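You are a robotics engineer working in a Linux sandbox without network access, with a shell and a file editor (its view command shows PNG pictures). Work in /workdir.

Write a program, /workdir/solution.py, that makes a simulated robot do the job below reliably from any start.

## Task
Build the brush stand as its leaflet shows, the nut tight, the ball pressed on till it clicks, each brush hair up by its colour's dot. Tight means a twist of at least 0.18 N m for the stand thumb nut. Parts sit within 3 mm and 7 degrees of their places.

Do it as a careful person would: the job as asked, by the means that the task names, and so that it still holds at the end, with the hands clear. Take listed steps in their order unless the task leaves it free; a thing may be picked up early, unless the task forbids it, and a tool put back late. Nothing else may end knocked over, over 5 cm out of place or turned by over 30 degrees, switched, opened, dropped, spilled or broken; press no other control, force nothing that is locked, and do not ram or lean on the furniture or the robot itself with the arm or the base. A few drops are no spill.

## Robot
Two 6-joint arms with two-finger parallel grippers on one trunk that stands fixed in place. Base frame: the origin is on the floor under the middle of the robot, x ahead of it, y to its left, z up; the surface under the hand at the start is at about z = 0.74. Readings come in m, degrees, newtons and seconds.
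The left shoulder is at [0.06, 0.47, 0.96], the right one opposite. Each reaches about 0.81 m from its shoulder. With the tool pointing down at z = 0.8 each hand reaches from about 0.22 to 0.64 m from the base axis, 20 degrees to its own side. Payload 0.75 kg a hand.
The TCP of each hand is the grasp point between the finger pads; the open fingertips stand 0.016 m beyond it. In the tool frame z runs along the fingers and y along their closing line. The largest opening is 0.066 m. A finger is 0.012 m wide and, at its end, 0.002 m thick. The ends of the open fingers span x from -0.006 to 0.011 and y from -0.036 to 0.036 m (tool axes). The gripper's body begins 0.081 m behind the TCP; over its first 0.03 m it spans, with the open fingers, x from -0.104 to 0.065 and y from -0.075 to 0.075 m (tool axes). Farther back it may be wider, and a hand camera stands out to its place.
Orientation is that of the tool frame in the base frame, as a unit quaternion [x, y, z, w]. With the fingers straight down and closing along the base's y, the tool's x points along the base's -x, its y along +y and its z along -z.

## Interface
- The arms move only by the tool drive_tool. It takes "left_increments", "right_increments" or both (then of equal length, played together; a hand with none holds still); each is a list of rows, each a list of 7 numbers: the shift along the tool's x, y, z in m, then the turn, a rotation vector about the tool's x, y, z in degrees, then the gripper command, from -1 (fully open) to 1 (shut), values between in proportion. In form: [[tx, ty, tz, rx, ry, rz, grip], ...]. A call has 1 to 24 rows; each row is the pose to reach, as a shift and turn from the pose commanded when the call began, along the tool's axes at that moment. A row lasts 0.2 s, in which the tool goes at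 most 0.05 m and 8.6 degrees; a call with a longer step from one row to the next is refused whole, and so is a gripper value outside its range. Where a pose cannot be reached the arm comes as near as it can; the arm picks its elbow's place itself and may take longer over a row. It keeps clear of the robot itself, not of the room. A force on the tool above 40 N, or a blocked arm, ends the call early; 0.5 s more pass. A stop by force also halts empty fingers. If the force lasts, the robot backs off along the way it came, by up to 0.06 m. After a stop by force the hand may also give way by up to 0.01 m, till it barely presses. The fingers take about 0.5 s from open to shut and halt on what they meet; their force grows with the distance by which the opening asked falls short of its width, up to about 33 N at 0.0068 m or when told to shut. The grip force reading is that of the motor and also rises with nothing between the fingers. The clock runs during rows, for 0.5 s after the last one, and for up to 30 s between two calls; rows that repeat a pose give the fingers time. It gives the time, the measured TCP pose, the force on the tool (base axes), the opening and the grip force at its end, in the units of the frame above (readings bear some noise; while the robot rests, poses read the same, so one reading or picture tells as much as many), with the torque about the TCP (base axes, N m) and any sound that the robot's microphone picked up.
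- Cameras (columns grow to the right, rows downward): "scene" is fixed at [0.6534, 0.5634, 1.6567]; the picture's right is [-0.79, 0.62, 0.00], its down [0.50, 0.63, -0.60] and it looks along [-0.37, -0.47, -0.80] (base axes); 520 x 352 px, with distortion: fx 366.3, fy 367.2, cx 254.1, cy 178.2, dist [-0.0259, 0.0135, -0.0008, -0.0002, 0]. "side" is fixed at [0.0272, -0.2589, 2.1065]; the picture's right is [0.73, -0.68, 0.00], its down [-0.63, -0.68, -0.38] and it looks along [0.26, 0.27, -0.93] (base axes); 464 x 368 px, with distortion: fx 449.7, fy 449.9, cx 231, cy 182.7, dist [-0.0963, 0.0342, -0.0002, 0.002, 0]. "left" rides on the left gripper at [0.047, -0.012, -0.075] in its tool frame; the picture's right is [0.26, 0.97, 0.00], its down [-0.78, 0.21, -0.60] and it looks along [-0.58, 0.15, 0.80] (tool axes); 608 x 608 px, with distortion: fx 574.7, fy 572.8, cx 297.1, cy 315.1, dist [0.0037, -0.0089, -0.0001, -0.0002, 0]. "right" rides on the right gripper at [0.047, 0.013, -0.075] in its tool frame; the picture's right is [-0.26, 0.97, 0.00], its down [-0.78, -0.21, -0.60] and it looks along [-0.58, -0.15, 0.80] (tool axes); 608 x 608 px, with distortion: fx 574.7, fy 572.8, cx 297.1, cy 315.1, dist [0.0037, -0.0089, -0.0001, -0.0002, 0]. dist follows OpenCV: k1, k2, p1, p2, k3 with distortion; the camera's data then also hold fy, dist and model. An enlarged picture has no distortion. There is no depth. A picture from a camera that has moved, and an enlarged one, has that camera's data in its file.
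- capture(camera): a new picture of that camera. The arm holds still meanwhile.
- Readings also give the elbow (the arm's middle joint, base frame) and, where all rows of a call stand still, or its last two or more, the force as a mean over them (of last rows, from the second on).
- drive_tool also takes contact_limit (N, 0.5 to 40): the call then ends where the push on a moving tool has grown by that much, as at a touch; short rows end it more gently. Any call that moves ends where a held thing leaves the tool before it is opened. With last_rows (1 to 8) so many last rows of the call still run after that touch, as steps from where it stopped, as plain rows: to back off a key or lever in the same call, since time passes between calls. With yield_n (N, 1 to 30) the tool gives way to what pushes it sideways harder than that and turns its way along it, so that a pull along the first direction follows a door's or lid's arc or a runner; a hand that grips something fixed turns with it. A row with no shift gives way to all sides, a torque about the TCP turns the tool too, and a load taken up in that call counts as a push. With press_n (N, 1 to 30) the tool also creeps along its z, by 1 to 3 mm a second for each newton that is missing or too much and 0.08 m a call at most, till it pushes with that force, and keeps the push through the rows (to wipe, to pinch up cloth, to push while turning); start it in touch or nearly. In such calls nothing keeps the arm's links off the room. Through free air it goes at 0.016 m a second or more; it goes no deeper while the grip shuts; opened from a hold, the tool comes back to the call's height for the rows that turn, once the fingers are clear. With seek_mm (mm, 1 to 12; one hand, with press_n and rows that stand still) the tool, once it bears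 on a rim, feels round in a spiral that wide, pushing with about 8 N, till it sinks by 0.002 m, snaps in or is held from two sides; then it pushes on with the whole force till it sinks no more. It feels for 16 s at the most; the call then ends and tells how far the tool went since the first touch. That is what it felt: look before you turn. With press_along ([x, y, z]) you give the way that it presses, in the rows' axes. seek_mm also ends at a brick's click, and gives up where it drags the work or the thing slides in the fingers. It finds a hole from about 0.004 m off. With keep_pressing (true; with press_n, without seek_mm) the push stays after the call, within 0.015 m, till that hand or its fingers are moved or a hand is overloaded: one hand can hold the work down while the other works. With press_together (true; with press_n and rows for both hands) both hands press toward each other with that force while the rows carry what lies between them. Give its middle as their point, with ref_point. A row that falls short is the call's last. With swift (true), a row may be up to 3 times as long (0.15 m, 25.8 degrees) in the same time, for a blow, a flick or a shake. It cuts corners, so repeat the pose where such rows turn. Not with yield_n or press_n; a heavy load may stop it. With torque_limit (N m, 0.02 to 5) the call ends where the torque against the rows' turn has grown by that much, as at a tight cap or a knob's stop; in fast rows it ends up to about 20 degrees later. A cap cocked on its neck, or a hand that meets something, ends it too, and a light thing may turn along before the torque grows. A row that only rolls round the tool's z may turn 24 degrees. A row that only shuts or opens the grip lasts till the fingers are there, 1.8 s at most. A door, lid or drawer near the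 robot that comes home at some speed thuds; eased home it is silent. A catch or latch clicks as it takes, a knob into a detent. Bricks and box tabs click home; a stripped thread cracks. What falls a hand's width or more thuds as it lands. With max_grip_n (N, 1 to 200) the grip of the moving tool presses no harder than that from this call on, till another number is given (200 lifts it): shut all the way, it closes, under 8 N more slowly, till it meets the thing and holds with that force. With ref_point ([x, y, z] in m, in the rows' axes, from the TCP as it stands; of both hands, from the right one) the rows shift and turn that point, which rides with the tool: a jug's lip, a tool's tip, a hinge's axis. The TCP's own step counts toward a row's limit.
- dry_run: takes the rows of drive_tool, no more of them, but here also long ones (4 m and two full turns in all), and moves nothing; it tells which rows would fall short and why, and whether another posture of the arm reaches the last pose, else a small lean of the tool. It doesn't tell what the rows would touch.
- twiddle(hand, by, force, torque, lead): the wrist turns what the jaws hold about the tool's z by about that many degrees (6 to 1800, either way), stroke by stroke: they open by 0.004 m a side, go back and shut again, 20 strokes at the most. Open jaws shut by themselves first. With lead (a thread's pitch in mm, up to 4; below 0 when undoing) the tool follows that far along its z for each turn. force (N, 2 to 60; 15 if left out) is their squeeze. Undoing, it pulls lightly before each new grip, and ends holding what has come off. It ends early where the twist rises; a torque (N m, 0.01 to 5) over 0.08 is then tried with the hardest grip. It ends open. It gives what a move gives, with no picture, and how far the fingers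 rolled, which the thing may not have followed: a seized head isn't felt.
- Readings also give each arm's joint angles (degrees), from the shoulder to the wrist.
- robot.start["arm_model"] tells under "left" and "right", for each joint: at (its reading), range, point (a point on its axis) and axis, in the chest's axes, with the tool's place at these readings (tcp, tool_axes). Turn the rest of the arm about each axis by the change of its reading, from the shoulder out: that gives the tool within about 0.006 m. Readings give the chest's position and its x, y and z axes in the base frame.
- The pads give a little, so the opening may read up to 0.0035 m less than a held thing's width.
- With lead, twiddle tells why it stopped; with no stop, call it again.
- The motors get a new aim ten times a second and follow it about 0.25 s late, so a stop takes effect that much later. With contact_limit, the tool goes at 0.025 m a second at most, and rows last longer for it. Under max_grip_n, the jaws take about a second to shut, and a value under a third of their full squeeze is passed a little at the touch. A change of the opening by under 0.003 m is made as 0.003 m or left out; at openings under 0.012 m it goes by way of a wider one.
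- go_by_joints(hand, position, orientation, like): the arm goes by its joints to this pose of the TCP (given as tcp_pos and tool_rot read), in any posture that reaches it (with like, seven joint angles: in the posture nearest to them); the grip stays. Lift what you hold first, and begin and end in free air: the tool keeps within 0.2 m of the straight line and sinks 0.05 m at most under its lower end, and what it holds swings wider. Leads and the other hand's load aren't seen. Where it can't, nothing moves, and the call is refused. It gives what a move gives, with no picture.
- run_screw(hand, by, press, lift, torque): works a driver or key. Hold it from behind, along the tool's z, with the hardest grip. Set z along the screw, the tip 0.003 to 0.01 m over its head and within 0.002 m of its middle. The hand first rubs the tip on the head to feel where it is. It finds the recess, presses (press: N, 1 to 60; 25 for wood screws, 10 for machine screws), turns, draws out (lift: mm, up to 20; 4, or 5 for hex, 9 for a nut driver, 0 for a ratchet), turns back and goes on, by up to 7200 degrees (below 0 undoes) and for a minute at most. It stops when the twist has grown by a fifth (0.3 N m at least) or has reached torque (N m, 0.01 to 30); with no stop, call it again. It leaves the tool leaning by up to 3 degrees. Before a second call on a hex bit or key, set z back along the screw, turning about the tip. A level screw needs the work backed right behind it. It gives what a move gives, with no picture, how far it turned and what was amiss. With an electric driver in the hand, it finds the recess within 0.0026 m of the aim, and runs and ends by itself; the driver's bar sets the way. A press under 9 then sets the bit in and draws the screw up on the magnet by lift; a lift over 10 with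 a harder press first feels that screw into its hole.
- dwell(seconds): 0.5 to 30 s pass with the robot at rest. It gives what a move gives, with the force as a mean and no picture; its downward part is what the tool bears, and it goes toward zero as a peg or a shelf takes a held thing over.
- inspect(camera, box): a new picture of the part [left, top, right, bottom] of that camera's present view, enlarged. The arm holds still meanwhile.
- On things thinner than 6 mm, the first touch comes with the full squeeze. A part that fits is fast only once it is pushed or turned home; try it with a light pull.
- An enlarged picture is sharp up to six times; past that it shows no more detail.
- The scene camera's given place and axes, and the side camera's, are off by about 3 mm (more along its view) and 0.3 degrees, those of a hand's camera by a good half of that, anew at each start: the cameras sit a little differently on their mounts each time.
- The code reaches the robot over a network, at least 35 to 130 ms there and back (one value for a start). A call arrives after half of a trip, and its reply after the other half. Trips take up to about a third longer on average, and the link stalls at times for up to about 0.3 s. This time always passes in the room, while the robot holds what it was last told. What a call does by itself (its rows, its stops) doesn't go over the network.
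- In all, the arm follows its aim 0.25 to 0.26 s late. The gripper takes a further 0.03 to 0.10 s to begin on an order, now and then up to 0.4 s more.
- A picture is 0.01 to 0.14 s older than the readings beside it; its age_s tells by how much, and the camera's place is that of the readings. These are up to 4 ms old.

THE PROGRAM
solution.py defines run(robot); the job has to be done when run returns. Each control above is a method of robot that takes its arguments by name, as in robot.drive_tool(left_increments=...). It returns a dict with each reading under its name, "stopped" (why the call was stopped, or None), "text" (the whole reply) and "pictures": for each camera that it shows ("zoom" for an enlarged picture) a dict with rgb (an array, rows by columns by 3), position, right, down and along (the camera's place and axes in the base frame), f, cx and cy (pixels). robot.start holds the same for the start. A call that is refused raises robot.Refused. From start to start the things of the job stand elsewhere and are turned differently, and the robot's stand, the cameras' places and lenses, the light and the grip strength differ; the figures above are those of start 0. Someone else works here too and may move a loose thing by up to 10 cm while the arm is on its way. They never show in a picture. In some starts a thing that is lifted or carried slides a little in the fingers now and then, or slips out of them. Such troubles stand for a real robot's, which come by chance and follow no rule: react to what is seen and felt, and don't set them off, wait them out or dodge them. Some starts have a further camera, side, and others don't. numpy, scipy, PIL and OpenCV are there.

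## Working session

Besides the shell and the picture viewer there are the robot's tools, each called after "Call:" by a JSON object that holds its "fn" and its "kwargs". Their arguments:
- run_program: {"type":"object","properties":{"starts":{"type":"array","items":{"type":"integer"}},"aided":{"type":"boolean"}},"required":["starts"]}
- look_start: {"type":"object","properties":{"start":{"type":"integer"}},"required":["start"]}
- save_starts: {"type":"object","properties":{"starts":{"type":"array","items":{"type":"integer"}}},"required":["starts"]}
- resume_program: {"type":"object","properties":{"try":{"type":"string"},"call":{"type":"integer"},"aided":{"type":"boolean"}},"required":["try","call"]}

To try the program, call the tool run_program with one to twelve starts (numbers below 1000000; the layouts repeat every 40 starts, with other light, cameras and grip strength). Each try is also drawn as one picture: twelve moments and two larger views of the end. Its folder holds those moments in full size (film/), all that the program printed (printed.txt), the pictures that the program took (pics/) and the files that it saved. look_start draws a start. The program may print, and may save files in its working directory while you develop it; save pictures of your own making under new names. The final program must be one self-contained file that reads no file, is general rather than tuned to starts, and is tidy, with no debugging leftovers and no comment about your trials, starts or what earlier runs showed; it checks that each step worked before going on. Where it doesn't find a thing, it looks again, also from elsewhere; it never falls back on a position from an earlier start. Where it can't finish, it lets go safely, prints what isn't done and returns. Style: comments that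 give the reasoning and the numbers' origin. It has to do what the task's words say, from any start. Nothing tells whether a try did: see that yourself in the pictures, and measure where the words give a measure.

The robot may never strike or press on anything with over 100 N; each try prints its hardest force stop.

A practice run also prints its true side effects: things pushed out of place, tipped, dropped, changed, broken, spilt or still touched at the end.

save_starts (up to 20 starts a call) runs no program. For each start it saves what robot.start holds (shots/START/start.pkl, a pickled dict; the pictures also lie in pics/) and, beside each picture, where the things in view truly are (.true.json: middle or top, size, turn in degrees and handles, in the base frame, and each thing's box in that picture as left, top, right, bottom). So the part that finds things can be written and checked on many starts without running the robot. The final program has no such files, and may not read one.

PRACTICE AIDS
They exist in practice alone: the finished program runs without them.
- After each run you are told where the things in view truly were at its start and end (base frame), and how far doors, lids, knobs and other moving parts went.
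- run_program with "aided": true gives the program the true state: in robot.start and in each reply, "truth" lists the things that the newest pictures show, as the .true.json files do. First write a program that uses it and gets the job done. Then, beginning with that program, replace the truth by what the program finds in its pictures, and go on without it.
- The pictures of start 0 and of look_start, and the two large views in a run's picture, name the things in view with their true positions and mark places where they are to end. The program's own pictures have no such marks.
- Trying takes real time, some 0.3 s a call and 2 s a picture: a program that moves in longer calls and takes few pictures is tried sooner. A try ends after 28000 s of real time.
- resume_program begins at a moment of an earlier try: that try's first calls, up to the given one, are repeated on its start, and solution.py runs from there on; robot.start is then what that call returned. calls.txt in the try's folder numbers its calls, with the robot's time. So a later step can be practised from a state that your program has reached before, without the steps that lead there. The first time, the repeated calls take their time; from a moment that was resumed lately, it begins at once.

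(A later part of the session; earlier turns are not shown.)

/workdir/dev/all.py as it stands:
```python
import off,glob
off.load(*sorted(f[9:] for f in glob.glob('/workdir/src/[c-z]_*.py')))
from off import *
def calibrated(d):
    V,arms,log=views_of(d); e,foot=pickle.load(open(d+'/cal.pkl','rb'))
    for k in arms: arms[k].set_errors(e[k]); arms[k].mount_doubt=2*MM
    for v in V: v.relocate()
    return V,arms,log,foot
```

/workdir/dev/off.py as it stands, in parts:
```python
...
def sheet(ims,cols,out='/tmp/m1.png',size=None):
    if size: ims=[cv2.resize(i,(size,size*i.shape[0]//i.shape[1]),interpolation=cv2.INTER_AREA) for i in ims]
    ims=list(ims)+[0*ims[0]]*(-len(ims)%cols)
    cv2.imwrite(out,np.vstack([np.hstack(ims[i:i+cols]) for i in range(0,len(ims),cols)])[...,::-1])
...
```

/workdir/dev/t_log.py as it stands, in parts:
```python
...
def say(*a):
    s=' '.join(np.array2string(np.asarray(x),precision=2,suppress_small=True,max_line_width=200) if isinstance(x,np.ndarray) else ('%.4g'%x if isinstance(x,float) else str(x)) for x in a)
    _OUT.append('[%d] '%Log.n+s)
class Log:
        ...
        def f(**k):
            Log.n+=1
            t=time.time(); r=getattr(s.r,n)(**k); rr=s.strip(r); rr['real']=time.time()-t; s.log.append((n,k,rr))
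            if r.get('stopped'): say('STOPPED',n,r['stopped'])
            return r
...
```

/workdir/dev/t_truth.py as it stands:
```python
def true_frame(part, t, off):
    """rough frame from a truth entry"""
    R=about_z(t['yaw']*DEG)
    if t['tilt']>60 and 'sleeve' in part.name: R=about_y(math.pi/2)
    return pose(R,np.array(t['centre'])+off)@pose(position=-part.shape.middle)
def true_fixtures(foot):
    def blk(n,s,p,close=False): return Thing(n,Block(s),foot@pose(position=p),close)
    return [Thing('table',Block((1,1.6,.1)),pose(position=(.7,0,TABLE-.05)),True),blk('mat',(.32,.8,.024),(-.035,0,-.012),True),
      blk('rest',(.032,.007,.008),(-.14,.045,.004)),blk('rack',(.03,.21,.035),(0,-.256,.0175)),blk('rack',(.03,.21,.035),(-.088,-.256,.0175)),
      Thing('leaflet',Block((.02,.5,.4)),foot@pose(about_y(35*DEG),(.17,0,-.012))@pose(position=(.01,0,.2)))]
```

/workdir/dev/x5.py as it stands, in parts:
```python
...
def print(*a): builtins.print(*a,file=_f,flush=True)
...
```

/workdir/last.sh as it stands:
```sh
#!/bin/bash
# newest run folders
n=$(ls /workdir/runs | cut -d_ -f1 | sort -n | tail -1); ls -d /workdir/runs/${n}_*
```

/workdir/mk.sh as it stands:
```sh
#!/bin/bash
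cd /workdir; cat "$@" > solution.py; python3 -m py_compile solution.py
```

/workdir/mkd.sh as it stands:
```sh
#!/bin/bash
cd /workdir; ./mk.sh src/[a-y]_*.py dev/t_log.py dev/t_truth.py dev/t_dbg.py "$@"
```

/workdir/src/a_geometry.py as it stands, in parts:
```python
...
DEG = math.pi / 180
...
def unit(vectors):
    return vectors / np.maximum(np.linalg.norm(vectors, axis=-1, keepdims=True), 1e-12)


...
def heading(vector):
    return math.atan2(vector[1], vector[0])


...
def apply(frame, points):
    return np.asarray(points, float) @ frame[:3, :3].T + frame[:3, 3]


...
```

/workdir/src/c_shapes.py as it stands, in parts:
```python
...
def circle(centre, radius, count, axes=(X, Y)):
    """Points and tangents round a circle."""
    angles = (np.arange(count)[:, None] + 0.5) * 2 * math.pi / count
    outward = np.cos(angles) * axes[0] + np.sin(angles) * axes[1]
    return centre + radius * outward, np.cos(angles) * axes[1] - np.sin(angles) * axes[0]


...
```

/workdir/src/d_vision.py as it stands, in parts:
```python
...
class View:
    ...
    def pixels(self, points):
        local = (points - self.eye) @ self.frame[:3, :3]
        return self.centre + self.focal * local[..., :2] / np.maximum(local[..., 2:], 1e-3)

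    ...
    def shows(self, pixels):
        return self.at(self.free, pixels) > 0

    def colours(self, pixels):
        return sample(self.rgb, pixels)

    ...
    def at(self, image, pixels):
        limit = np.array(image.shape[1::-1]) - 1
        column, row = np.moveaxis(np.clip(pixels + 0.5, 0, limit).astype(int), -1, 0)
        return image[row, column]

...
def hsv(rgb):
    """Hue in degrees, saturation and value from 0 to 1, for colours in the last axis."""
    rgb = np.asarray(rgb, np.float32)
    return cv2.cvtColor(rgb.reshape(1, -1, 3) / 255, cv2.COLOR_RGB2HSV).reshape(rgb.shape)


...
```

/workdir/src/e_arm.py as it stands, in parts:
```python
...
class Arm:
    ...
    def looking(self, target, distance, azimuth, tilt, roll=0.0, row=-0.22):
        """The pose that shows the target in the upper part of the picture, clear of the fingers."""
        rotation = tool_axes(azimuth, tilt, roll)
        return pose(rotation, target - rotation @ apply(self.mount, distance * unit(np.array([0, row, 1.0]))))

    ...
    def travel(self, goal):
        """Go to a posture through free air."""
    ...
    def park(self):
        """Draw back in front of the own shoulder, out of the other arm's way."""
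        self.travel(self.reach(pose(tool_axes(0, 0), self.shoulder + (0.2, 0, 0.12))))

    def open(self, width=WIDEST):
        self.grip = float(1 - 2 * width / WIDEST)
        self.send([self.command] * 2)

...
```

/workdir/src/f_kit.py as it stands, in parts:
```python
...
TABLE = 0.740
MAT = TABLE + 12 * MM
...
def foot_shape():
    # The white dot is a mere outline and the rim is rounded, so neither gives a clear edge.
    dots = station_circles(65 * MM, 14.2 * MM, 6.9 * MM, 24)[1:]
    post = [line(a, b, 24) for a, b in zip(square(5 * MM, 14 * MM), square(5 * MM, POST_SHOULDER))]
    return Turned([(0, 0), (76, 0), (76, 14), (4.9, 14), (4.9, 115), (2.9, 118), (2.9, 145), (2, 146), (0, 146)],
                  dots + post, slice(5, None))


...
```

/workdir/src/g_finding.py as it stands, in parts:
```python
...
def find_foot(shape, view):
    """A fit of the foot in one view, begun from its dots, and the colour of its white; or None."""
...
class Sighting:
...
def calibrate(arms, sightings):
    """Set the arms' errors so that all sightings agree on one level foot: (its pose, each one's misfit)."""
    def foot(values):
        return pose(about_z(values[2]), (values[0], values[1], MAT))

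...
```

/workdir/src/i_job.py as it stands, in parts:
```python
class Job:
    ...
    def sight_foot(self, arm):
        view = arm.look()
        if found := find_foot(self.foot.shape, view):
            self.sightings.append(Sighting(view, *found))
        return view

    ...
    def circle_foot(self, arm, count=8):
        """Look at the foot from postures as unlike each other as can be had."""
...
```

View /tmp/m1.png

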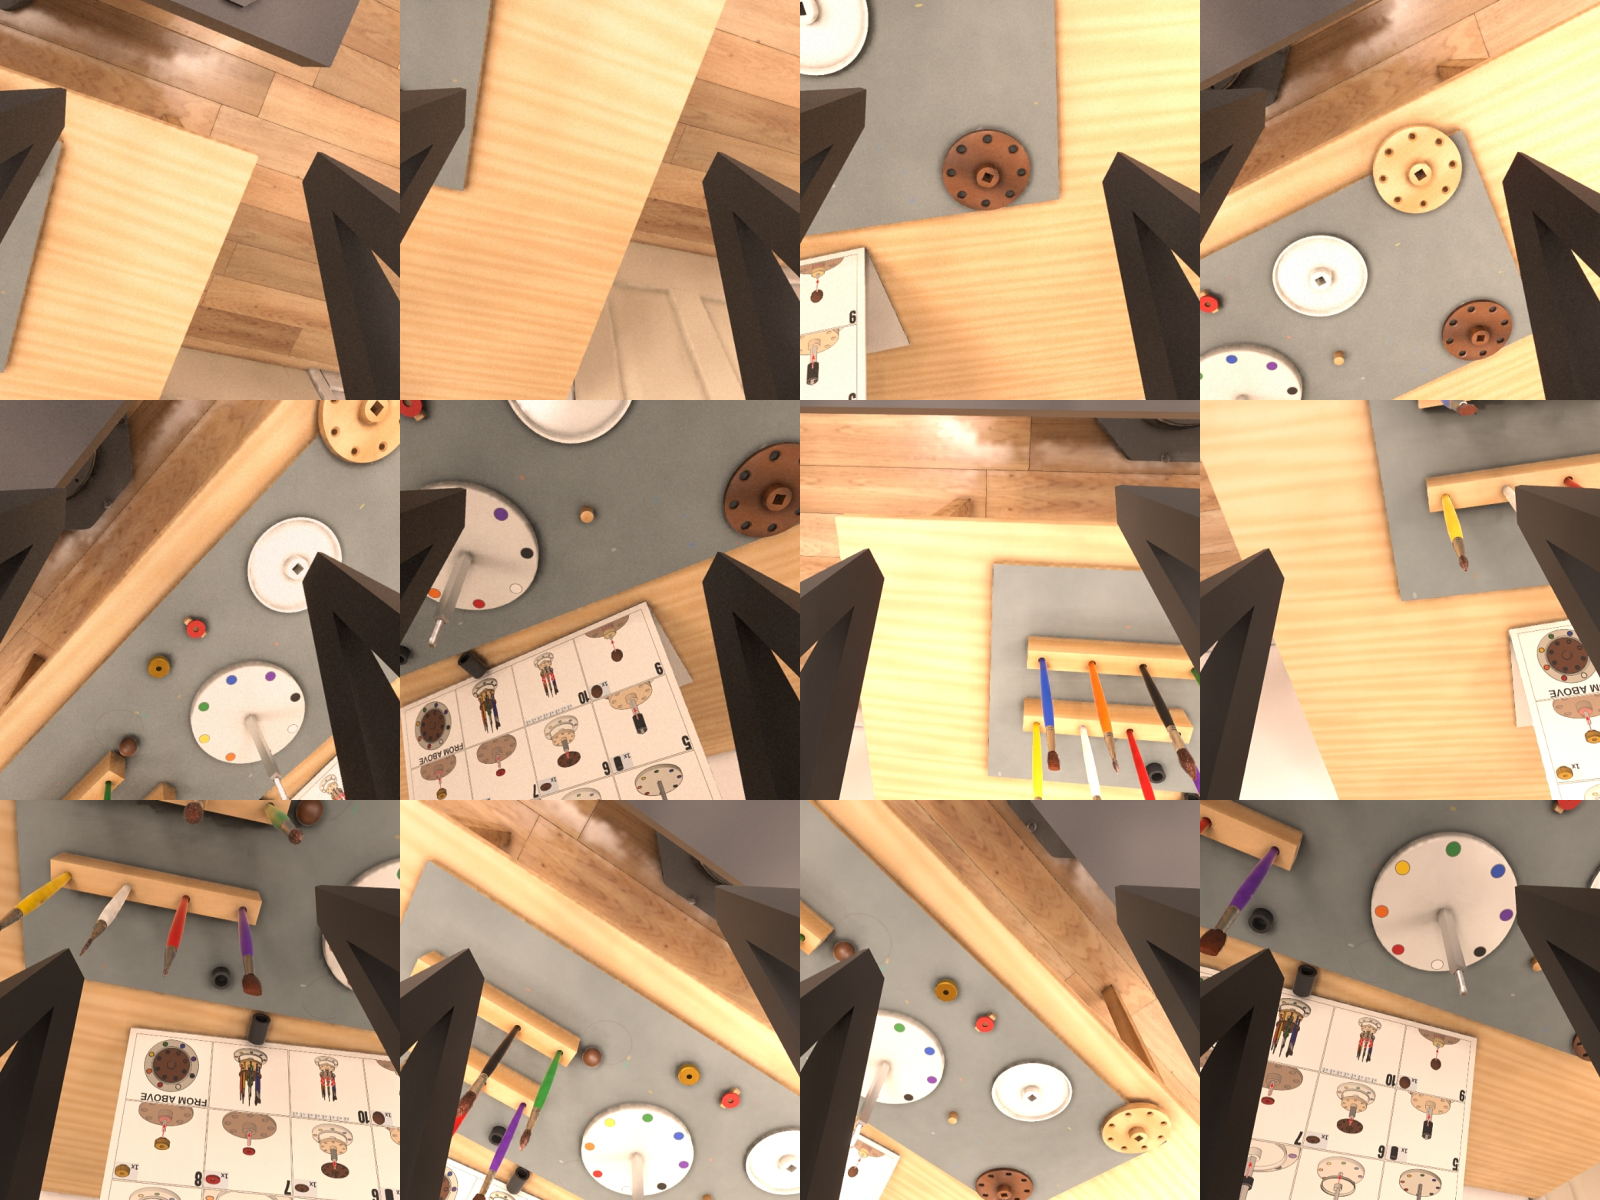

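```bash
cd /workdir && cat > dev/t9.py <<'E'
def main(robot):
    job=Job(robot)
    def overlook(arm,target):
        poses = (arm.looking(target, 0.42, heading(target - arm.shoulder), tilt * DEG) for tilt in range(-15, 50, 10))
        arm.travel(next(joints for joints in map(arm.reach, poses) if joints is not None))
        return job.sight_foot(arm)
    for arm in job.arms: arm.park()
    for y,x in itertools.product((0,.25,-.2),(.5,.3)):
        overlook(job.arms[0],np.array([x,y,MAT]))
        if job.sightings: break
    for arm,ys in zip(job.arms,((0.02,.18,.34),(-.08,-.22,-.36))):
        job.foot.frame,_=calibrate(job.arms,job.sightings)
        job.circle_foot(arm)
        job.foot.frame,_=calibrate(job.arms,job.sightings)
        for k,y in enumerate(ys):
            for x in (-.15,.08)[::(-1)**k]:
                overlook(arm,job.foot.frame[:3,3]+(x,y,0))
        arm.park()
    job.foot.frame,m=calibrate(job.arms,job.sightings)
    say(len(m),m.round(1)); 
    pickle.dump(({a.side:a.errors for a in job.arms},job.foot.frame),open('cal.pkl','wb'))
E
./mkd.sh dev/t9.py
```

```text
(no output)
```

Call:
{"fn": "run_program", "kwargs": {"starts": [47,50,66,71,54,42], "aided": true}}

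```text
start 47: the program ran to its end; ended at 104 s after 64 calls; force stops 0; side effects: none; picture: runs/029_start47/film.png
truly, at the start (base frame, m): brush stand foot middle [0.518, -0.007, 0.825], turned -90.0 degrees; drip dish middle [0.414, 0.169, 0.76], turned -90.0 degrees; short sleeve middle [0.608, -0.179, 0.759], turned 154.0 degrees; socket disc middle [0.349, 0.329, 0.763], turned 97.0 degrees; long sleeve middle [0.674, -0.115, 0.752], turned 93.0 degrees; guide disc middle [0.599, 0.308, 0.761], turned 59.0 degrees; fibre washer middle [0.378, 0.039, 0.761], turned -90.0 degrees; red-handled brush middle [0.518, -0.236, 0.847], turned -90.0 degrees; orange-handled brush middle [0.428, -0.292, 0.847], turned -91.0 degrees; yellow-handled brush middle [0.515, -0.347, 0.847], turned -90.0 degrees; green-handled brush middle [0.429, -0.179, 0.847], turned -91.0 degrees; blue-handled brush middle [0.427, -0.343, 0.847], turned -90.0 degrees; purple-handled brush middle [0.519, -0.18, 0.847], turned -90.0 degrees; black-handled brush middle [0.428, -0.235, 0.847], turned -90.0 degrees; white-handled brush middle [0.516, -0.29, 0.847], turned -90.0 degrees; stand thumb nut middle [0.378, -0.026, 0.759], turned -90.0 degrees
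truly, at the end (base frame, m): brush stand foot middle [0.518, -0.007, 0.825], turned -90.0 degrees; drip dish middle [0.414, 0.169, 0.76], turned -90.0 degrees; short sleeve middle [0.608, -0.179, 0.759], turned 154.0 degrees; socket disc middle [0.349, 0.329, 0.763], turned 97.0 degrees; long sleeve middle [0.674, -0.115, 0.752], turned 93.0 degrees; guide disc middle [0.599, 0.308, 0.761], turned 59.0 degrees; fibre washer middle [0.378, 0.039, 0.761], turned -90.0 degrees; red-handled brush middle [0.518, -0.236, 0.847], turned -90.0 degrees; orange-handled brush middle [0.428, -0.292, 0.847], turned -91.0 degrees; yellow-handled brush middle [0.515, -0.347, 0.847], turned -90.0 degrees; green-handled brush middle [0.429, -0.179, 0.847], turned -91.0 degrees; blue-handled brush middle [0.427, -0.343, 0.847], turned -90.0 degrees; purple-handled brush middle [0.519, -0.18, 0.847], turned -90.0 degrees; black-handled brush middle [0.428, -0.235, 0.847], turned -90.0 degrees; white-handled brush middle [0.516, -0.29, 0.847], turned -90.0 degrees; stand thumb nut middle [0.378, -0.026, 0.759], turned -90.0 degrees

start 50: the program ran to its end; ended at 102 s after 64 calls; force stops 0; side effects: none; picture: runs/029_start50/film.png
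truly, at the start (base frame, m): brush stand foot middle [0.515, 0.004, 0.825], turned -90.0 degrees; drip dish middle [0.411, 0.179, 0.76], turned -90.0 degrees; short sleeve middle [0.549, 0.324, 0.759], turned -60.0 degrees; socket disc middle [0.364, 0.378, 0.763], turned 162.0 degrees; long sleeve middle [0.663, 0.083, 0.751], turned -87.0 degrees; guide disc middle [0.59, 0.23, 0.761], turned 178.0 degrees; fibre washer middle [0.375, 0.049, 0.761], turned -90.0 degrees; red-handled brush middle [0.517, -0.224, 0.847], turned -90.0 degrees; orange-handled brush middle [0.427, -0.281, 0.847], turned -90.0 degrees; yellow-handled brush middle [0.515, -0.335, 0.847], turned -90.0 degrees; green-handled brush middle [0.427, -0.169, 0.847], turned -90.0 degrees; blue-handled brush middle [0.427, -0.333, 0.847], turned -90.0 degrees; purple-handled brush middle [0.517, -0.169, 0.847], turned -90.0 degrees; black-handled brush middle [0.427, -0.225, 0.847], turned -90.0 degrees; white-handled brush middle [0.515, -0.279, 0.847], turned -90.0 degrees; stand thumb nut middle [0.375, -0.016, 0.759], turned -90.0 degrees
truly, at the end (base frame, m): brush stand foot middle [0.515, 0.004, 0.825], turned -90.0 degrees; drip dish middle [0.411, 0.179, 0.76], turned -90.0 degrees; short sleeve middle [0.549, 0.324, 0.759], turned -60.0 degrees; socket disc middle [0.364, 0.378, 0.763], turned 162.0 degrees; long sleeve middle [0.663, 0.083, 0.751], turned -87.0 degrees; guide disc middle [0.59, 0.23, 0.761], turned 178.0 degrees; red-handled brush middle [0.517, -0.224, 0.847], turned -90.0 degrees; orange-handled brush middle [0.427, -0.281, 0.847], turned -90.0 degrees; yellow-handled brush middle [0.515, -0.335, 0.847], turned -90.0 degrees; green-handled brush middle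 [0.427, -0.169, 0.847], turned -90.0 degrees; blue-handled brush middle [0.427, -0.333, 0.847], turned -90.0 degrees; purple-handled brush middle [0.517, -0.169, 0.847], turned -90.0 degrees; black-handled brush middle [0.427, -0.225, 0.847], turned -90.0 degrees; white-handled brush middle [0.515, -0.279, 0.847], turned -90.0 degrees; stand thumb nut middle [0.375, -0.016, 0.759], turned -90.0 degrees; ball knob middle [0.311, 0.114, 0.751], turned -175.0 degrees

start 66: the program ran to its end; ended at 107 s after 64 calls; force stops 0; side effects: none; picture: runs/029_start66/film.png
truly, at the start (base frame, m): brush stand foot middle [0.517, -0.023, 0.825], turned -92.0 degrees; drip dish middle [0.416, 0.155, 0.76], turned -92.0 degrees; short sleeve middle [0.622, -0.103, 0.759], turned 170.0 degrees; socket disc middle [0.384, 0.319, 0.763], turned 100.0 degrees; long sleeve middle [0.57, 0.08, 0.769], turned 84.0 degrees; guide disc middle [0.619, 0.203, 0.761], turned 99.0 degrees; fibre washer middle [0.378, 0.026, 0.761], turned -92.0 degrees; red-handled brush middle [0.513, -0.251, 0.847], turned -92.0 degrees; orange-handled brush middle [0.421, -0.305, 0.847], turned -92.0 degrees; yellow-handled brush middle [0.507, -0.362, 0.847], turned -92.0 degrees; green-handled brush middle [0.424, -0.193, 0.847], turned -92.0 degrees; blue-handled brush middle [0.419, -0.357, 0.847], turned -92.0 degrees; purple-handled brush middle [0.514, -0.196, 0.847], turned -92.0 degrees; black-handled brush middle [0.422, -0.249, 0.847], turned -92.0 degrees; white-handled brush middle [0.509, -0.306, 0.847], turned -92.0 degrees; stand thumb nut middle [0.395, -0.025, 0.759], turned -180.0 degrees
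truly, at the end (base frame, m): brush stand foot middle [0.517, -0.023, 0.825], turned -92.0 degrees; drip dish middle [0.416, 0.155, 0.76], turned -92.0 degrees; short sleeve middle [0.622, -0.103, 0.759], turned 170.0 degrees; socket disc middle [0.384, 0.319, 0.763], turned 100.0 degrees; long sleeve middle [0.57, 0.08, 0.769], turned 84.0 degrees; guide disc middle [0.619, 0.203, 0.761], turned 99.0 degrees; fibre washer middle [0.378, 0.026, 0.761], turned -92.0 degrees; red-handled brush middle [0.513, -0.251, 0.847], turned -92.0 degrees; orange-handled brush middle [0.421, -0.305, 0.847], turned -92.0 degrees; yellow-handled brush middle [0.507, -0.362, 0.847], turned -92.0 degrees; green-handled brush middle [0.424, -0.193, 0.847], turned -92.0 degrees; blue-handled brush middle [0.419, -0.357, 0.847], turned -92.0 degrees; purple-handled brush middle [0.514, -0.196, 0.847], turned -92.0 degrees; black-handled brush middle [0.422, -0.249, 0.847], turned -92.0 degrees; white-handled brush middle [0.509, -0.306, 0.847], turned -92.0 degrees; stand thumb nut middle [0.395, -0.025, 0.759], turned -180.0 degrees

start 71: the program ran to its end; ended at 113 s after 65 calls; force stops 0; side effects: none; picture: runs/029_start71/film.png
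truly, at the start (base frame, m): brush stand foot middle [0.511, 0.144, 0.825], turned -91.0 degrees; drip dish middle [0.411, 0.322, 0.76], turned -91.0 degrees; short sleeve middle [0.313, 0.25, 0.752], turned -31.0 degrees; socket disc middle [0.452, 0.534, 0.763], turned -35.0 degrees; long sleeve middle [0.673, 0.068, 0.751], turned 86.0 degrees; guide disc middle [0.587, 0.377, 0.761], turned 2.0 degrees; fibre washer middle [0.373, 0.193, 0.761], turned -91.0 degrees; red-handled brush middle [0.508, -0.084, 0.847], turned -91.0 degrees; orange-handled brush middle [0.416, -0.139, 0.847], turned -91.0 degrees; yellow-handled brush middle [0.503, -0.195, 0.847], turned -91.0 degrees; green-handled brush middle [0.419, -0.026, 0.847], turned -91.0 degrees; blue-handled brush middle [0.415, -0.19, 0.847], turned -91.0 degrees; purple-handled brush middle [0.509, -0.029, 0.847], turned -91.0 degrees; black-handled brush middle [0.418, -0.082, 0.847], turned -91.0 degrees; white-handled brush middle [0.504, -0.139, 0.847], turned -91.0 degrees; stand thumb nut middle [0.39, 0.11, 0.759], turned 0.0 degrees
truly, at the end (base frame, m): brush stand foot middle [0.511, 0.144, 0.825], turned -91.0 degrees; drip dish middle [0.411, 0.322, 0.76], turned -91.0 degrees; short sleeve middle [0.313, 0.25, 0.752], turned -31.0 degrees; socket disc middle [0.452, 0.534, 0.763], turned -35.0 degrees; long sleeve middle [0.673, 0.068, 0.751], turned 86.0 degrees; guide disc middle [0.587, 0.377, 0.761], turned 2.0 degrees; fibre washer middle [0.373, 0.193, 0.761], turned -91.0 degrees; red-handled brush middle [0.508, -0.084, 0.847], turned -91.0 degrees; orange-handled brush middle [0.416, -0.139, 0.847], turned -91.0 degrees; yellow-handled brush middle [0.503, -0.195,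 0.847], turned -91.0 degrees; green-handled brush middle [0.419, -0.026, 0.847], turned -91.0 degrees; blue-handled brush middle [0.415, -0.19, 0.847], turned -91.0 degrees; purple-handled brush middle [0.509, -0.029, 0.847], turned -91.0 degrees; black-handled brush middle [0.418, -0.082, 0.847], turned -91.0 degrees; white-handled brush middle [0.504, -0.139, 0.847], turned -91.0 degrees; stand thumb nut middle [0.39, 0.11, 0.759], turned 0.0 degrees

start 54: the program ran to its end; ended at 110 s after 65 calls; force stops 0; side effects: none; picture: runs/029_start54/film.png
truly, at the start (base frame, m): brush stand foot middle [0.565, 0.054, 0.825], turned -89.0 degrees; drip dish middle [0.457, 0.227, 0.76], turned -89.0 degrees; short sleeve middle [0.531, -0.058, 0.759], turned 27.0 degrees; socket disc middle [0.492, 0.46, 0.762], turned -134.0 degrees; long sleeve middle [0.639, 0.161, 0.769], turned -134.0 degrees; guide disc middle [0.627, 0.305, 0.761], turned 38.0 degrees; fibre washer middle [0.424, 0.097, 0.761], turned -89.0 degrees; red-handled brush middle [0.572, -0.172, 0.847], turned -89.0 degrees; orange-handled brush middle [0.483, -0.232, 0.847], turned -89.0 degrees; yellow-handled brush middle [0.572, -0.284, 0.847], turned -89.0 degrees; green-handled brush middle [0.48, -0.12, 0.847], turned -89.0 degrees; blue-handled brush middle [0.484, -0.284, 0.847], turned -89.0 degrees; purple-handled brush middle [0.57, -0.118, 0.847], turned -89.0 degrees; black-handled brush middle [0.481, -0.176, 0.847], turned -89.0 degrees; white-handled brush middle [0.571, -0.229, 0.847], turned -89.0 degrees; stand thumb nut middle [0.425, 0.032, 0.759], turned -89.0 degrees
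truly, at the end (base frame, m): brush stand foot middle [0.565, 0.054, 0.825], turned -89.0 degrees; drip dish middle [0.457, 0.227, 0.76], turned -89.0 degrees; short sleeve middle [0.531, -0.058, 0.759], turned 27.0 degrees; socket disc middle [0.492, 0.46, 0.762], turned -134.0 degrees; long sleeve middle [0.639, 0.161, 0.769], turned -134.0 degrees; guide disc middle [0.627, 0.305, 0.761], turned 38.0 degrees; fibre washer middle [0.424, 0.097, 0.761], turned -89.0 degrees; red-handled brush middle [0.572, -0.172, 0.847], turned -89.0 degrees; orange-handled brush middle [0.483, -0.232, 0.847], turned -89.0 degrees; yellow-handled brush middle [0.572, -0.284, 0.847], turned -89.0 degrees; green-handled brush middle [0.48, -0.12, 0.847], turned -89.0 degrees; blue-handled brush middle [0.484, -0.284, 0.847], turned -89.0 degrees; purple-handled brush middle [0.57, -0.118, 0.847], turned -89.0 degrees; black-handled brush middle [0.481, -0.176, 0.847], turned -89.0 degrees; white-handled brush middle [0.571, -0.229, 0.847], turned -89.0 degrees; stand thumb nut middle [0.425, 0.032, 0.759], turned -89.0 degrees

start 42: the program ran to its end; ended at 108 s after 65 calls; force stops 0; side effects: none; picture: runs/029_start42/film.png
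truly, at the start (base frame, m): brush stand foot middle [0.471, 0.104, 0.825], turned -90.0 degrees; drip dish middle [0.349, 0.284, 0.76], turned 127.0 degrees; short sleeve middle [0.494, 0.26, 0.759], turned 7.0 degrees; socket disc middle [0.431, 0.467, 0.763], turned -73.0 degrees; long sleeve middle [0.246, 0.091, 0.751], turned 88.0 degrees; guide disc middle [0.578, 0.354, 0.761], turned 175.0 degrees; fibre washer middle [0.332, 0.15, 0.761], turned -90.0 degrees; red-handled brush middle [0.472, -0.124, 0.847], turned -90.0 degrees; orange-handled brush middle [0.381, -0.18, 0.847], turned -90.0 degrees; yellow-handled brush middle [0.468, -0.235, 0.847], turned -90.0 degrees; green-handled brush middle [0.382, -0.068, 0.847], turned -90.0 degrees; blue-handled brush middle [0.381, -0.232, 0.847], turned -90.0 degrees; purple-handled brush middle [0.472, -0.069, 0.847], turned -90.0 degrees; black-handled brush middle [0.381, -0.124, 0.847], turned -90.0 degrees; white-handled brush middle [0.469, -0.179, 0.847], turned -90.0 degrees; stand thumb nut middle [0.331, 0.085, 0.759], turned -90.0 degrees
truly, at the end (base frame, m): brush stand foot middle [0.471, 0.104, 0.825], turned -90.0 degrees; drip dish middle [0.349, 0.284, 0.76], turned 127.0 degrees; short sleeve middle [0.494, 0.26, 0.759], turned 7.0 degrees; socket disc middle [0.431, 0.467, 0.763], turned -73.0 degrees; long sleeve middle [0.246, 0.091, 0.751], turned 88.0 degrees; guide disc middle [0.578, 0.354, 0.761], turned 175.0 degrees; fibre washer middle [0.332, 0.15, 0.761], turned -90.0 degrees; red-handled brush middle [0.472, -0.124, 0.847], turned -90.0 degrees; orange-handled brush middle [0.381, -0.18, 0.847], turned -90.0 degrees; yellow-handled brush middle [0.468, -0.235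, 0.847], turned -90.0 degrees; green-handled brush middle [0.382, -0.068, 0.847], turned -90.0 degrees; blue-handled brush middle [0.381, -0.232, 0.847], turned -90.0 degrees; purple-handled brush middle [0.472, -0.069, 0.847], turned -90.0 degrees; black-handled brush middle [0.381, -0.124, 0.847], turned -90.0 degrees; white-handled brush middle [0.469, -0.179, 0.847], turned -90.0 degrees; stand thumb nut middle [0.331, 0.085, 0.759], turned -90.0 degrees
```

```bash
cd /workdir; for d in $(./last.sh); do echo $d; cat $d/out.txt; done; df -h /workdir | tail -1; du -sh runs
```

```text
/workdir/runs/029_start42
[65] 23 [17.3  2.7  2.6  2.2  2.4  3.   2.3  1.8  2.3  6.5  4.1  3.   2.9  1.7  2.   0.9  1.4  1.4  1.8  1.9  0.9  1.7  2.7]
/workdir/runs/029_start47
[64] 23 [ 4.4  3.5  6.1  5.2 16.6  3.3  1.8  3.8  4.5  3.2  3.2  1.3  2.6  1.7  1.3  2.3  1.9  4.3  1.4  1.   1.9  1.5  2. ]
/workdir/runs/029_start50
[64] 23 [1.4 2.1 1.4 0.6 1.3 0.8 1.8 2.1 3.1 1.7 1.2 1.8 3.6 1.6 2.  1.6 2.  1.5 1.3 1.7 0.7 1.1 2.1]
/workdir/runs/029_start54
[65] 23 [3.2 1.6 2.  1.7 1.1 1.2 1.  3.1 4.6 2.9 1.1 1.8 1.7 1.9 1.2 1.3 1.4 0.9 0.8 1.  1.3 0.9 2.1]
/workdir/runs/029_start66
[64] 23 [1.5 1.6 1.3 1.2 1.5 2.8 1.6 1.2 1.  1.6 1.  1.5 1.  0.8 1.4 1.3 1.6 1.3 1.3 0.7 1.  0.4 1.2]
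/workdir/runs/029_start71
[65] 23 [1.7 1.2 1.  1.8 0.6 1.2 1.7 1.7 2.2 0.8 2.4 2.9 1.4 2.5 1.  2.3 3.1 2.5 1.4 2.1 2.5 2.  2. ]
/dev/vda        252G  2.5G   79G   4% /
897M	runs
```

```bash
cd /workdir && cat > dev/m1.py <<'E'
from all import *
ims=[]
for d in sys.argv[1:]:
    V,arms,log,foot=calibrated(d); V=[v for v in V if not v.shot['zoom']]
    xs=np.arange(.32,-.32,-.0015); ys=np.arange(.55,-.55,-.0015)
    P=apply(foot,np.stack(np.broadcast_arrays(xs[:,None],ys[None],0),-1))
    P[(xs>.13)|(xs<-.2),:,2]=TABLE
    best=np.zeros(P.shape[:2]); im=np.zeros(P.shape)
    for v in V:
        px=v.pixels(P); w=v.shows(px)*unit(v.eye-P)[...,2]**12
        im+=v.at(v.rgb,px)*w[...,None]; best+=w
    im=(im/(best[...,None]+1e-12)).astype(np.uint8)
    for x in np.arange(-.3,.31,.1):
        for y in np.arange(-.5,.51,.1): cv2.drawMarker(im,(round((.55-y)/.0015),round((.32-x)/.0015)),(255,0,255),0,6)
    ims.append(im)
sheet(ims,2)
E
cd dev && python m1.py ../runs/029_*
```

```text
(no output)
```

View /tmp/m1.png

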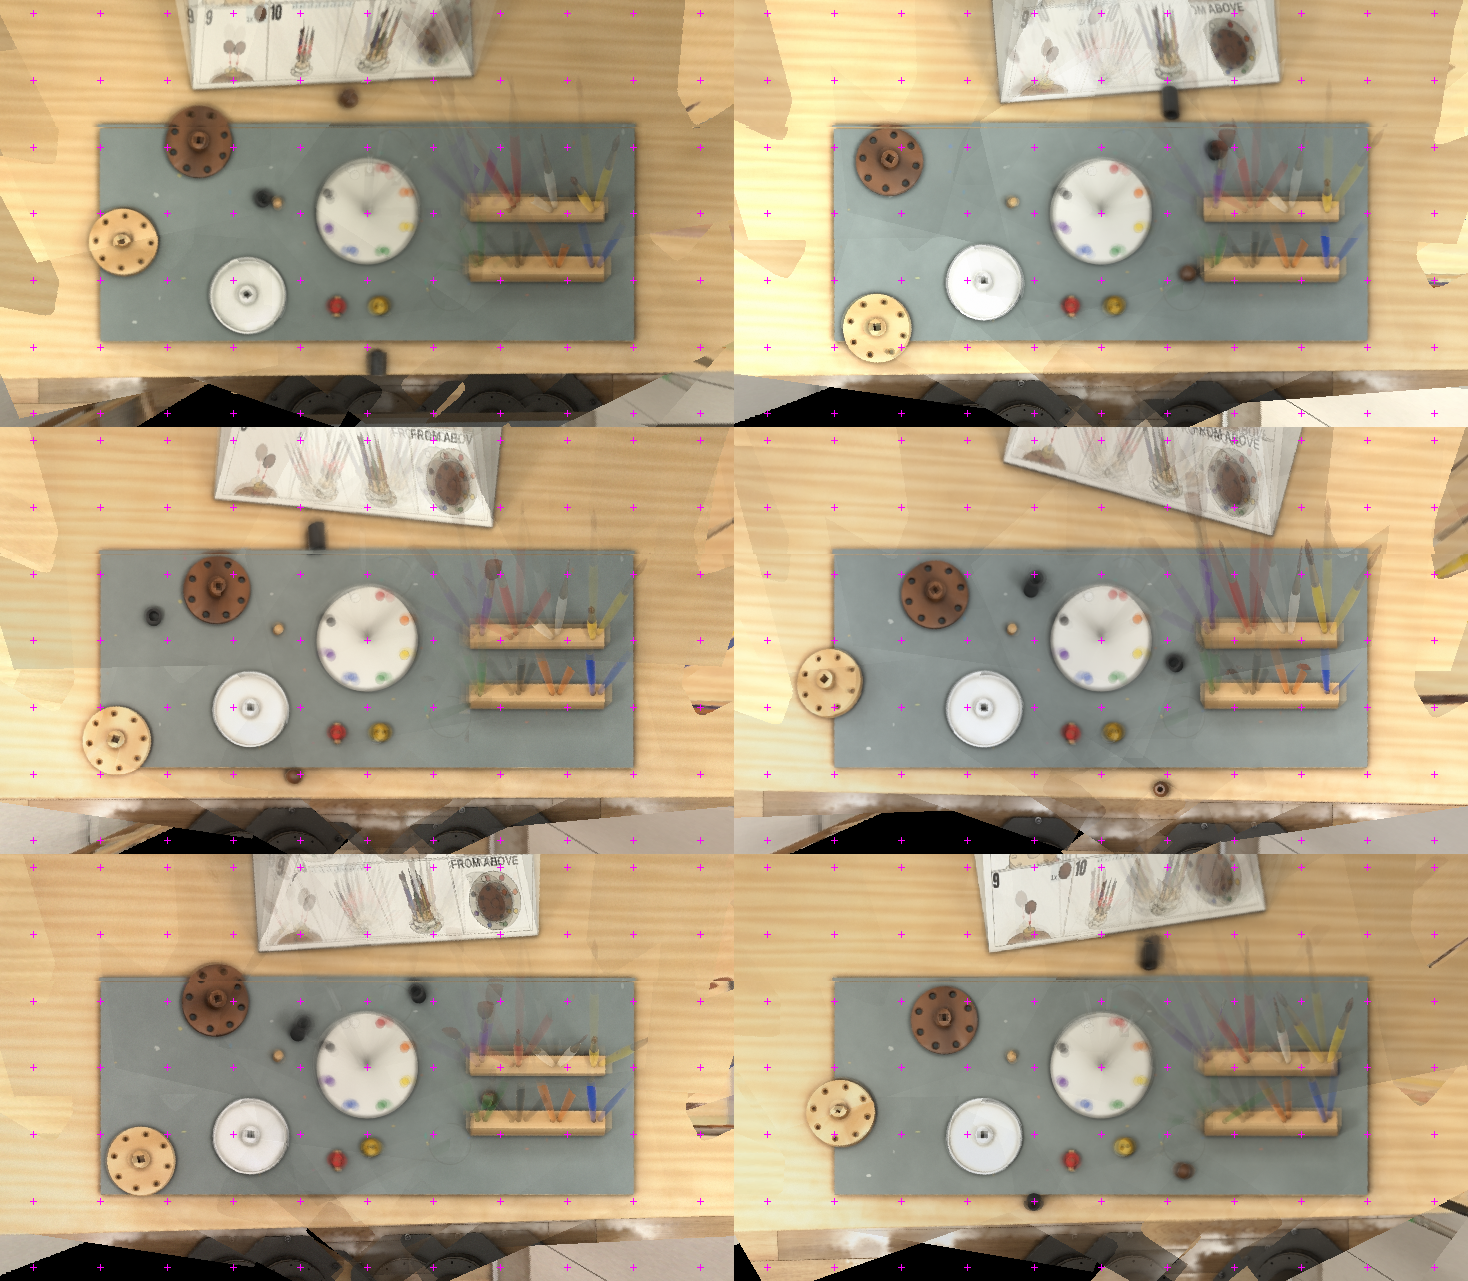

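```bash
cd /workdir && grep -v "nut " runs/025_start3/out.txt | cut -c1-150; python - <<'E'
import sys; sys.path.insert(0,'dev')
from all import *
FOOT=foot_shape()
for d in sorted(glob.glob('runs/029_*')+glob.glob('runs/014_*')):
    V,arms,log,foot=calibrated(d); V=[v for v in V if not v.shot['zoom']]
    T={t['name']:t for l in log for t in l[2].get('truth') or ()}; off=foot[:3,3]-T['brush stand foot']['centre']; off[2]=0
    for a in arms.values():
        VV=[v for v in V if v.arm is a]
        W=np.array([f[1] for v in VV if (f:=find_foot(FOOT,v))]); w=W[W.max(1).argmin()]; a.balance=(w.mean()/w).astype(np.float32)
        def col(P):
            C=[np.median(v.colours(v.pixels(P)),0)*a.balance for v in VV if v.shows(v.pixels(P)).all()]
            if not C: return '-'
            h=hsv(np.array(C)); return '%3d-%3d s%.2f-%.2f v%.2f-%.2f'%(h[:,0].min(),h[:,0].max(),h[:,1].min(),h[:,1].max(),h[:,2].min(),h[:,2].max())
        print(d[-2:],a.side[0],w.round(),'mat',col(apply(foot,circle(0*Z,.095,8)[0][3:5])),'| table',col(apply(foot,[(.15,a.sign*y,-.012) for y in(.28,.3,.32)])),'| sock',col(circle(T['socket disc']['centre']+off,.025,8)[0]))
E
```

```text
[1] shut [-0.25  0.21  0.51] az 55.0 lag 1.6 -0.05 [-8.7 11.5 -1.2] [-0.35 -0.05 -0.06] -0.03 0.0246 []
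[3] turn -6 [-0.34  0.11  0.48] az 50.5 lag 1.6 1.50 [ 11.8 -15.3  -0.6] [0.19 0.01 0.24] -0.18 0.0249 []
[5] turn -6 [-0.63  0.48  0.42] az 43.8 lag 1.5 0.73 [  9.5 -11.6  -0.9] [0.36 0.02 0.07] 0.01 0.0249 []
[7] turn -6 [-0.38  0.74  0.44] az 38.2 lag 1.5 1.12 [-11.8  11.5  -0.3] [ 0.   -0.34  0.16] -0.06 0.0244 []
[9] turn -6 [ 0.26 -0.05  0.15] az 32.6 lag 1.2 1.60 [-11.7  13.3   0.5] [-0.06 -0.33  0.31] -0.20 0.0244 []
[11] turn -6 [-0.19  0.57  0.24] az 26.4 lag 1.3 1.37 [-8.2  8.9 -0.3] [ 0.01 -0.22  0.21] -0.13 0.0244 []
[13] turn -6 [0.05 0.67 0.33] az 20.3 lag 1.4 1.21 [-12.   13.8   0.3] [-0.04 -0.38  0.22] -0.09 0.0244 []
[15] turn -6 [-0.42  1.48  0.28] az 14.7 lag 1.4 1.69 [-14.6  15.7   0.8] [ 0.03 -0.38  0.35] -0.20 0.0244 []
[17] turn -6 [-0.46  2.76  0.05] az 8.4 lag 1.2 1.38 [-15.4  15.3   1.2] [ 0.03 -0.47  0.29] -0.11 0.0244 []
[19] turn -6 [0.24 4.29 0.12] az 2.2 lag 1.2 1.16 [-17.7  18.6   1.1] [ 0.04 -0.36  0.21] -0.08 0.0242 []
[21] turn -6 [0.69 5.51 0.32] az -3.3 lag 1.4 1.66 [-18.8  18.7   0.2] [ 0.07 -0.32  0.3 ] -0.18 0.024 []
[28] shut [-0.07 -0.16 -0.36] az 55.1 lag 0.7 0.06 [-0.6  2.3  3. ] [0.25 0.23 0.08] -0.05 0.0246 []
[28] 32.9
[29] roll [-0.06 -0.12 -0.27] az 55.0 lag 0.8 -0.03 [-1.2  0.6  3.3] [0.25 0.25 0.23] -0.20 0.0246 []
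[30] roll [ 0.17 -0.24 -0.39] az 53.5 lag 0.7 -1.52 [ 0.4 -2.4  4.8] [0.2  0.28 0.29] -0.27 0.0249 []
[31] roll [ 0.3  -0.17 -0.5 ] az 51.8 lag 0.6 -3.27 [ 4.1 -6.7  6.9] [0.16 0.28 0.33] -0.32 0.0249 []
[32] roll [ 0.68 -0.19 -0.4 ] az 49.4 lag 0.7 -5.64 [ 6.  -6.5  4.9] [0.16 0.3  0.21] -0.21 0.0249 []
[33] roll [ 0.34  0.21 -0.43] az 47.5 lag 0.7 -7.51 [-1.   0.   1.7] [-0.08  0.4   0.18] -0.27 0.0249 []
[34] roll [ 0.89  0.01 -0.33] az 45.5 lag 0.8 -9.50 [ 5.3 -6.9  5.2] [0.13 0.27 0.19] -0.20 0.0251 []
[35] roll [ 0.52  0.47 -0.41] az 43.4 lag 0.7 -11.65 [-8.3 10.6  1. ] [-0.56  0.04  0.12] -0.27 0.0251 []
[36] roll [ 0.97  0.23 -0.3 ] az 42.0 lag 0.8 -13.05 [ 3.5 -3.7  3.9] [0.03 0.39 0.15] -0.21 0.0251 []
11 l [204. 201. 185.] mat 162-174 s0.05-0.06 v0.41-0.55 | table  34- 45 s0.22-0.29 v0.90-0.96 | sock  41- 41 s0.31-0.31 v0.96-0.96
11 r [211. 206. 192.] mat 162-187 s0.05-0.07 v0.41-0.63 | table  34- 43 s0.25-0.32 v0.82-0.96 | sock  32- 33 s0.38-0.40 v0.91-0.96
13 l [216. 212. 201.] mat 136-168 s0.04-0.05 v0.51-0.60 | table  37- 37 s0.30-0.30 v0.93-0.93 | sock  36- 36 s0.34-0.34 v0.92-0.92
13 r [188. 177. 161.] mat 145-180 s0.05-0.07 v0.41-0.60 | table  33- 37 s0.35-0.37 v0.78-0.80 | sock  39- 39 s0.26-0.26 v0.91-0.91
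31 l [223. 228. 217.] mat 158-176 s0.05-0.06 v0.52-0.72 | table  37- 49 s0.25-0.31 v0.98-1.00 | sock  47- 51 s0.21-0.25 v1.00-1.00
31 r [255. 254. 248.] mat  66- 78 s0.05-0.07 v0.63-0.66 | table  32- 41 s0.28-0.40 v0.85-0.99 | sock -
t7 l [217. 185. 159.] mat 150-189 s0.04-0.06 v0.42-0.62 | table  45- 48 s0.24-0.28 v0.86-0.86 | sock  70- 70 s0.20-0.20 v0.89-0.89
t7 r [221. 190. 165.] mat 138-193 s0.04-0.08 v0.42-0.71 | table  33- 94 s0.21-0.38 v0.78-0.99 | sock  59- 65 s0.23-0.24 v0.87-0.89
42 l [203. 198. 178.] mat 149-180 s0.05-0.07 v0.45-0.53 | table  20- 33 s0.35-0.42 v0.48-0.79 | sock  32- 32 s0.40-0.40 v0.83-0.83
42 r [185. 179. 163.] mat 135-168 s0.04-0.07 v0.40-0.48 | table  34- 35 s0.37-0.38 v0.62-0.68 | sock  32- 33 s0.38-0.40 v0.69-0.76
47 l [199. 198. 184.] mat 112-198 s0.04-0.11 v0.44-0.80 | table  34- 38 s0.31-0.35 v0.86-0.97 | sock  38- 61 s0.21-0.30 v0.97-0.98
47 r [174. 172. 162.] mat 158-178 s0.05-0.06 v0.39-0.56 | table  32- 34 s0.36-0.37 v0.78-0.81 | sock  32- 32 s0.38-0.38 v0.78-0.78
50 l [221. 211. 194.] mat 102-165 s0.02-0.03 v0.50-0.62 | table  38- 40 s0.26-0.29 v0.84-0.94 | sock  36- 36 s0.30-0.30 v0.92-0.92
50 r [195. 190. 176.] mat 139-178 s0.05-0.06 v0.43-0.61 | table  33- 35 s0.37-0.38 v0.72-0.84 | sock  34- 34 s0.35-0.35 v0.91-0.91
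54 l [194. 190. 181.] mat 160-189 s0.05-0.07 v0.44-0.58 | table  39- 39 s0.25-0.26 v0.87-0.90 | sock  36- 36 s0.34-0.34 v0.87-0.87
54 r [206. 201. 188.] mat 150-182 s0.04-0.06 v0.46-0.65 | table  33- 34 s0.33-0.36 v0.68-0.93 | sock  35- 43 s0.22-0.32 v0.91-0.96
66 l [186. 175. 161.] mat 120-191 s0.04-0.08 v0.39-0.61 | table  35- 35 s0.31-0.32 v0.81-0.84 | sock  32- 35 s0.32-0.34 v0.81-0.86
66 r [205. 199. 184.] mat 151-171 s0.04-0.06 v0.45-0.62 | table  33- 35 s0.34-0.34 v0.80-0.90 | sock  32- 32 s0.37-0.37 v0.80-0.80
71 l [203. 198. 184.] mat 116-163 s0.03-0.05 v0.51-0.56 | table  35- 35 s0.33-0.34 v0.81-0.84 | sock  36- 36 s0.32-0.32 v0.87-0.87
71 r [175. 168. 152.] mat 159-179 s0.05-0.07 v0.39-0.54 | table  34- 35 s0.30-0.31 v0.71-0.81 | sock  35- 38 s0.26-0.30 v0.86-0.87
```

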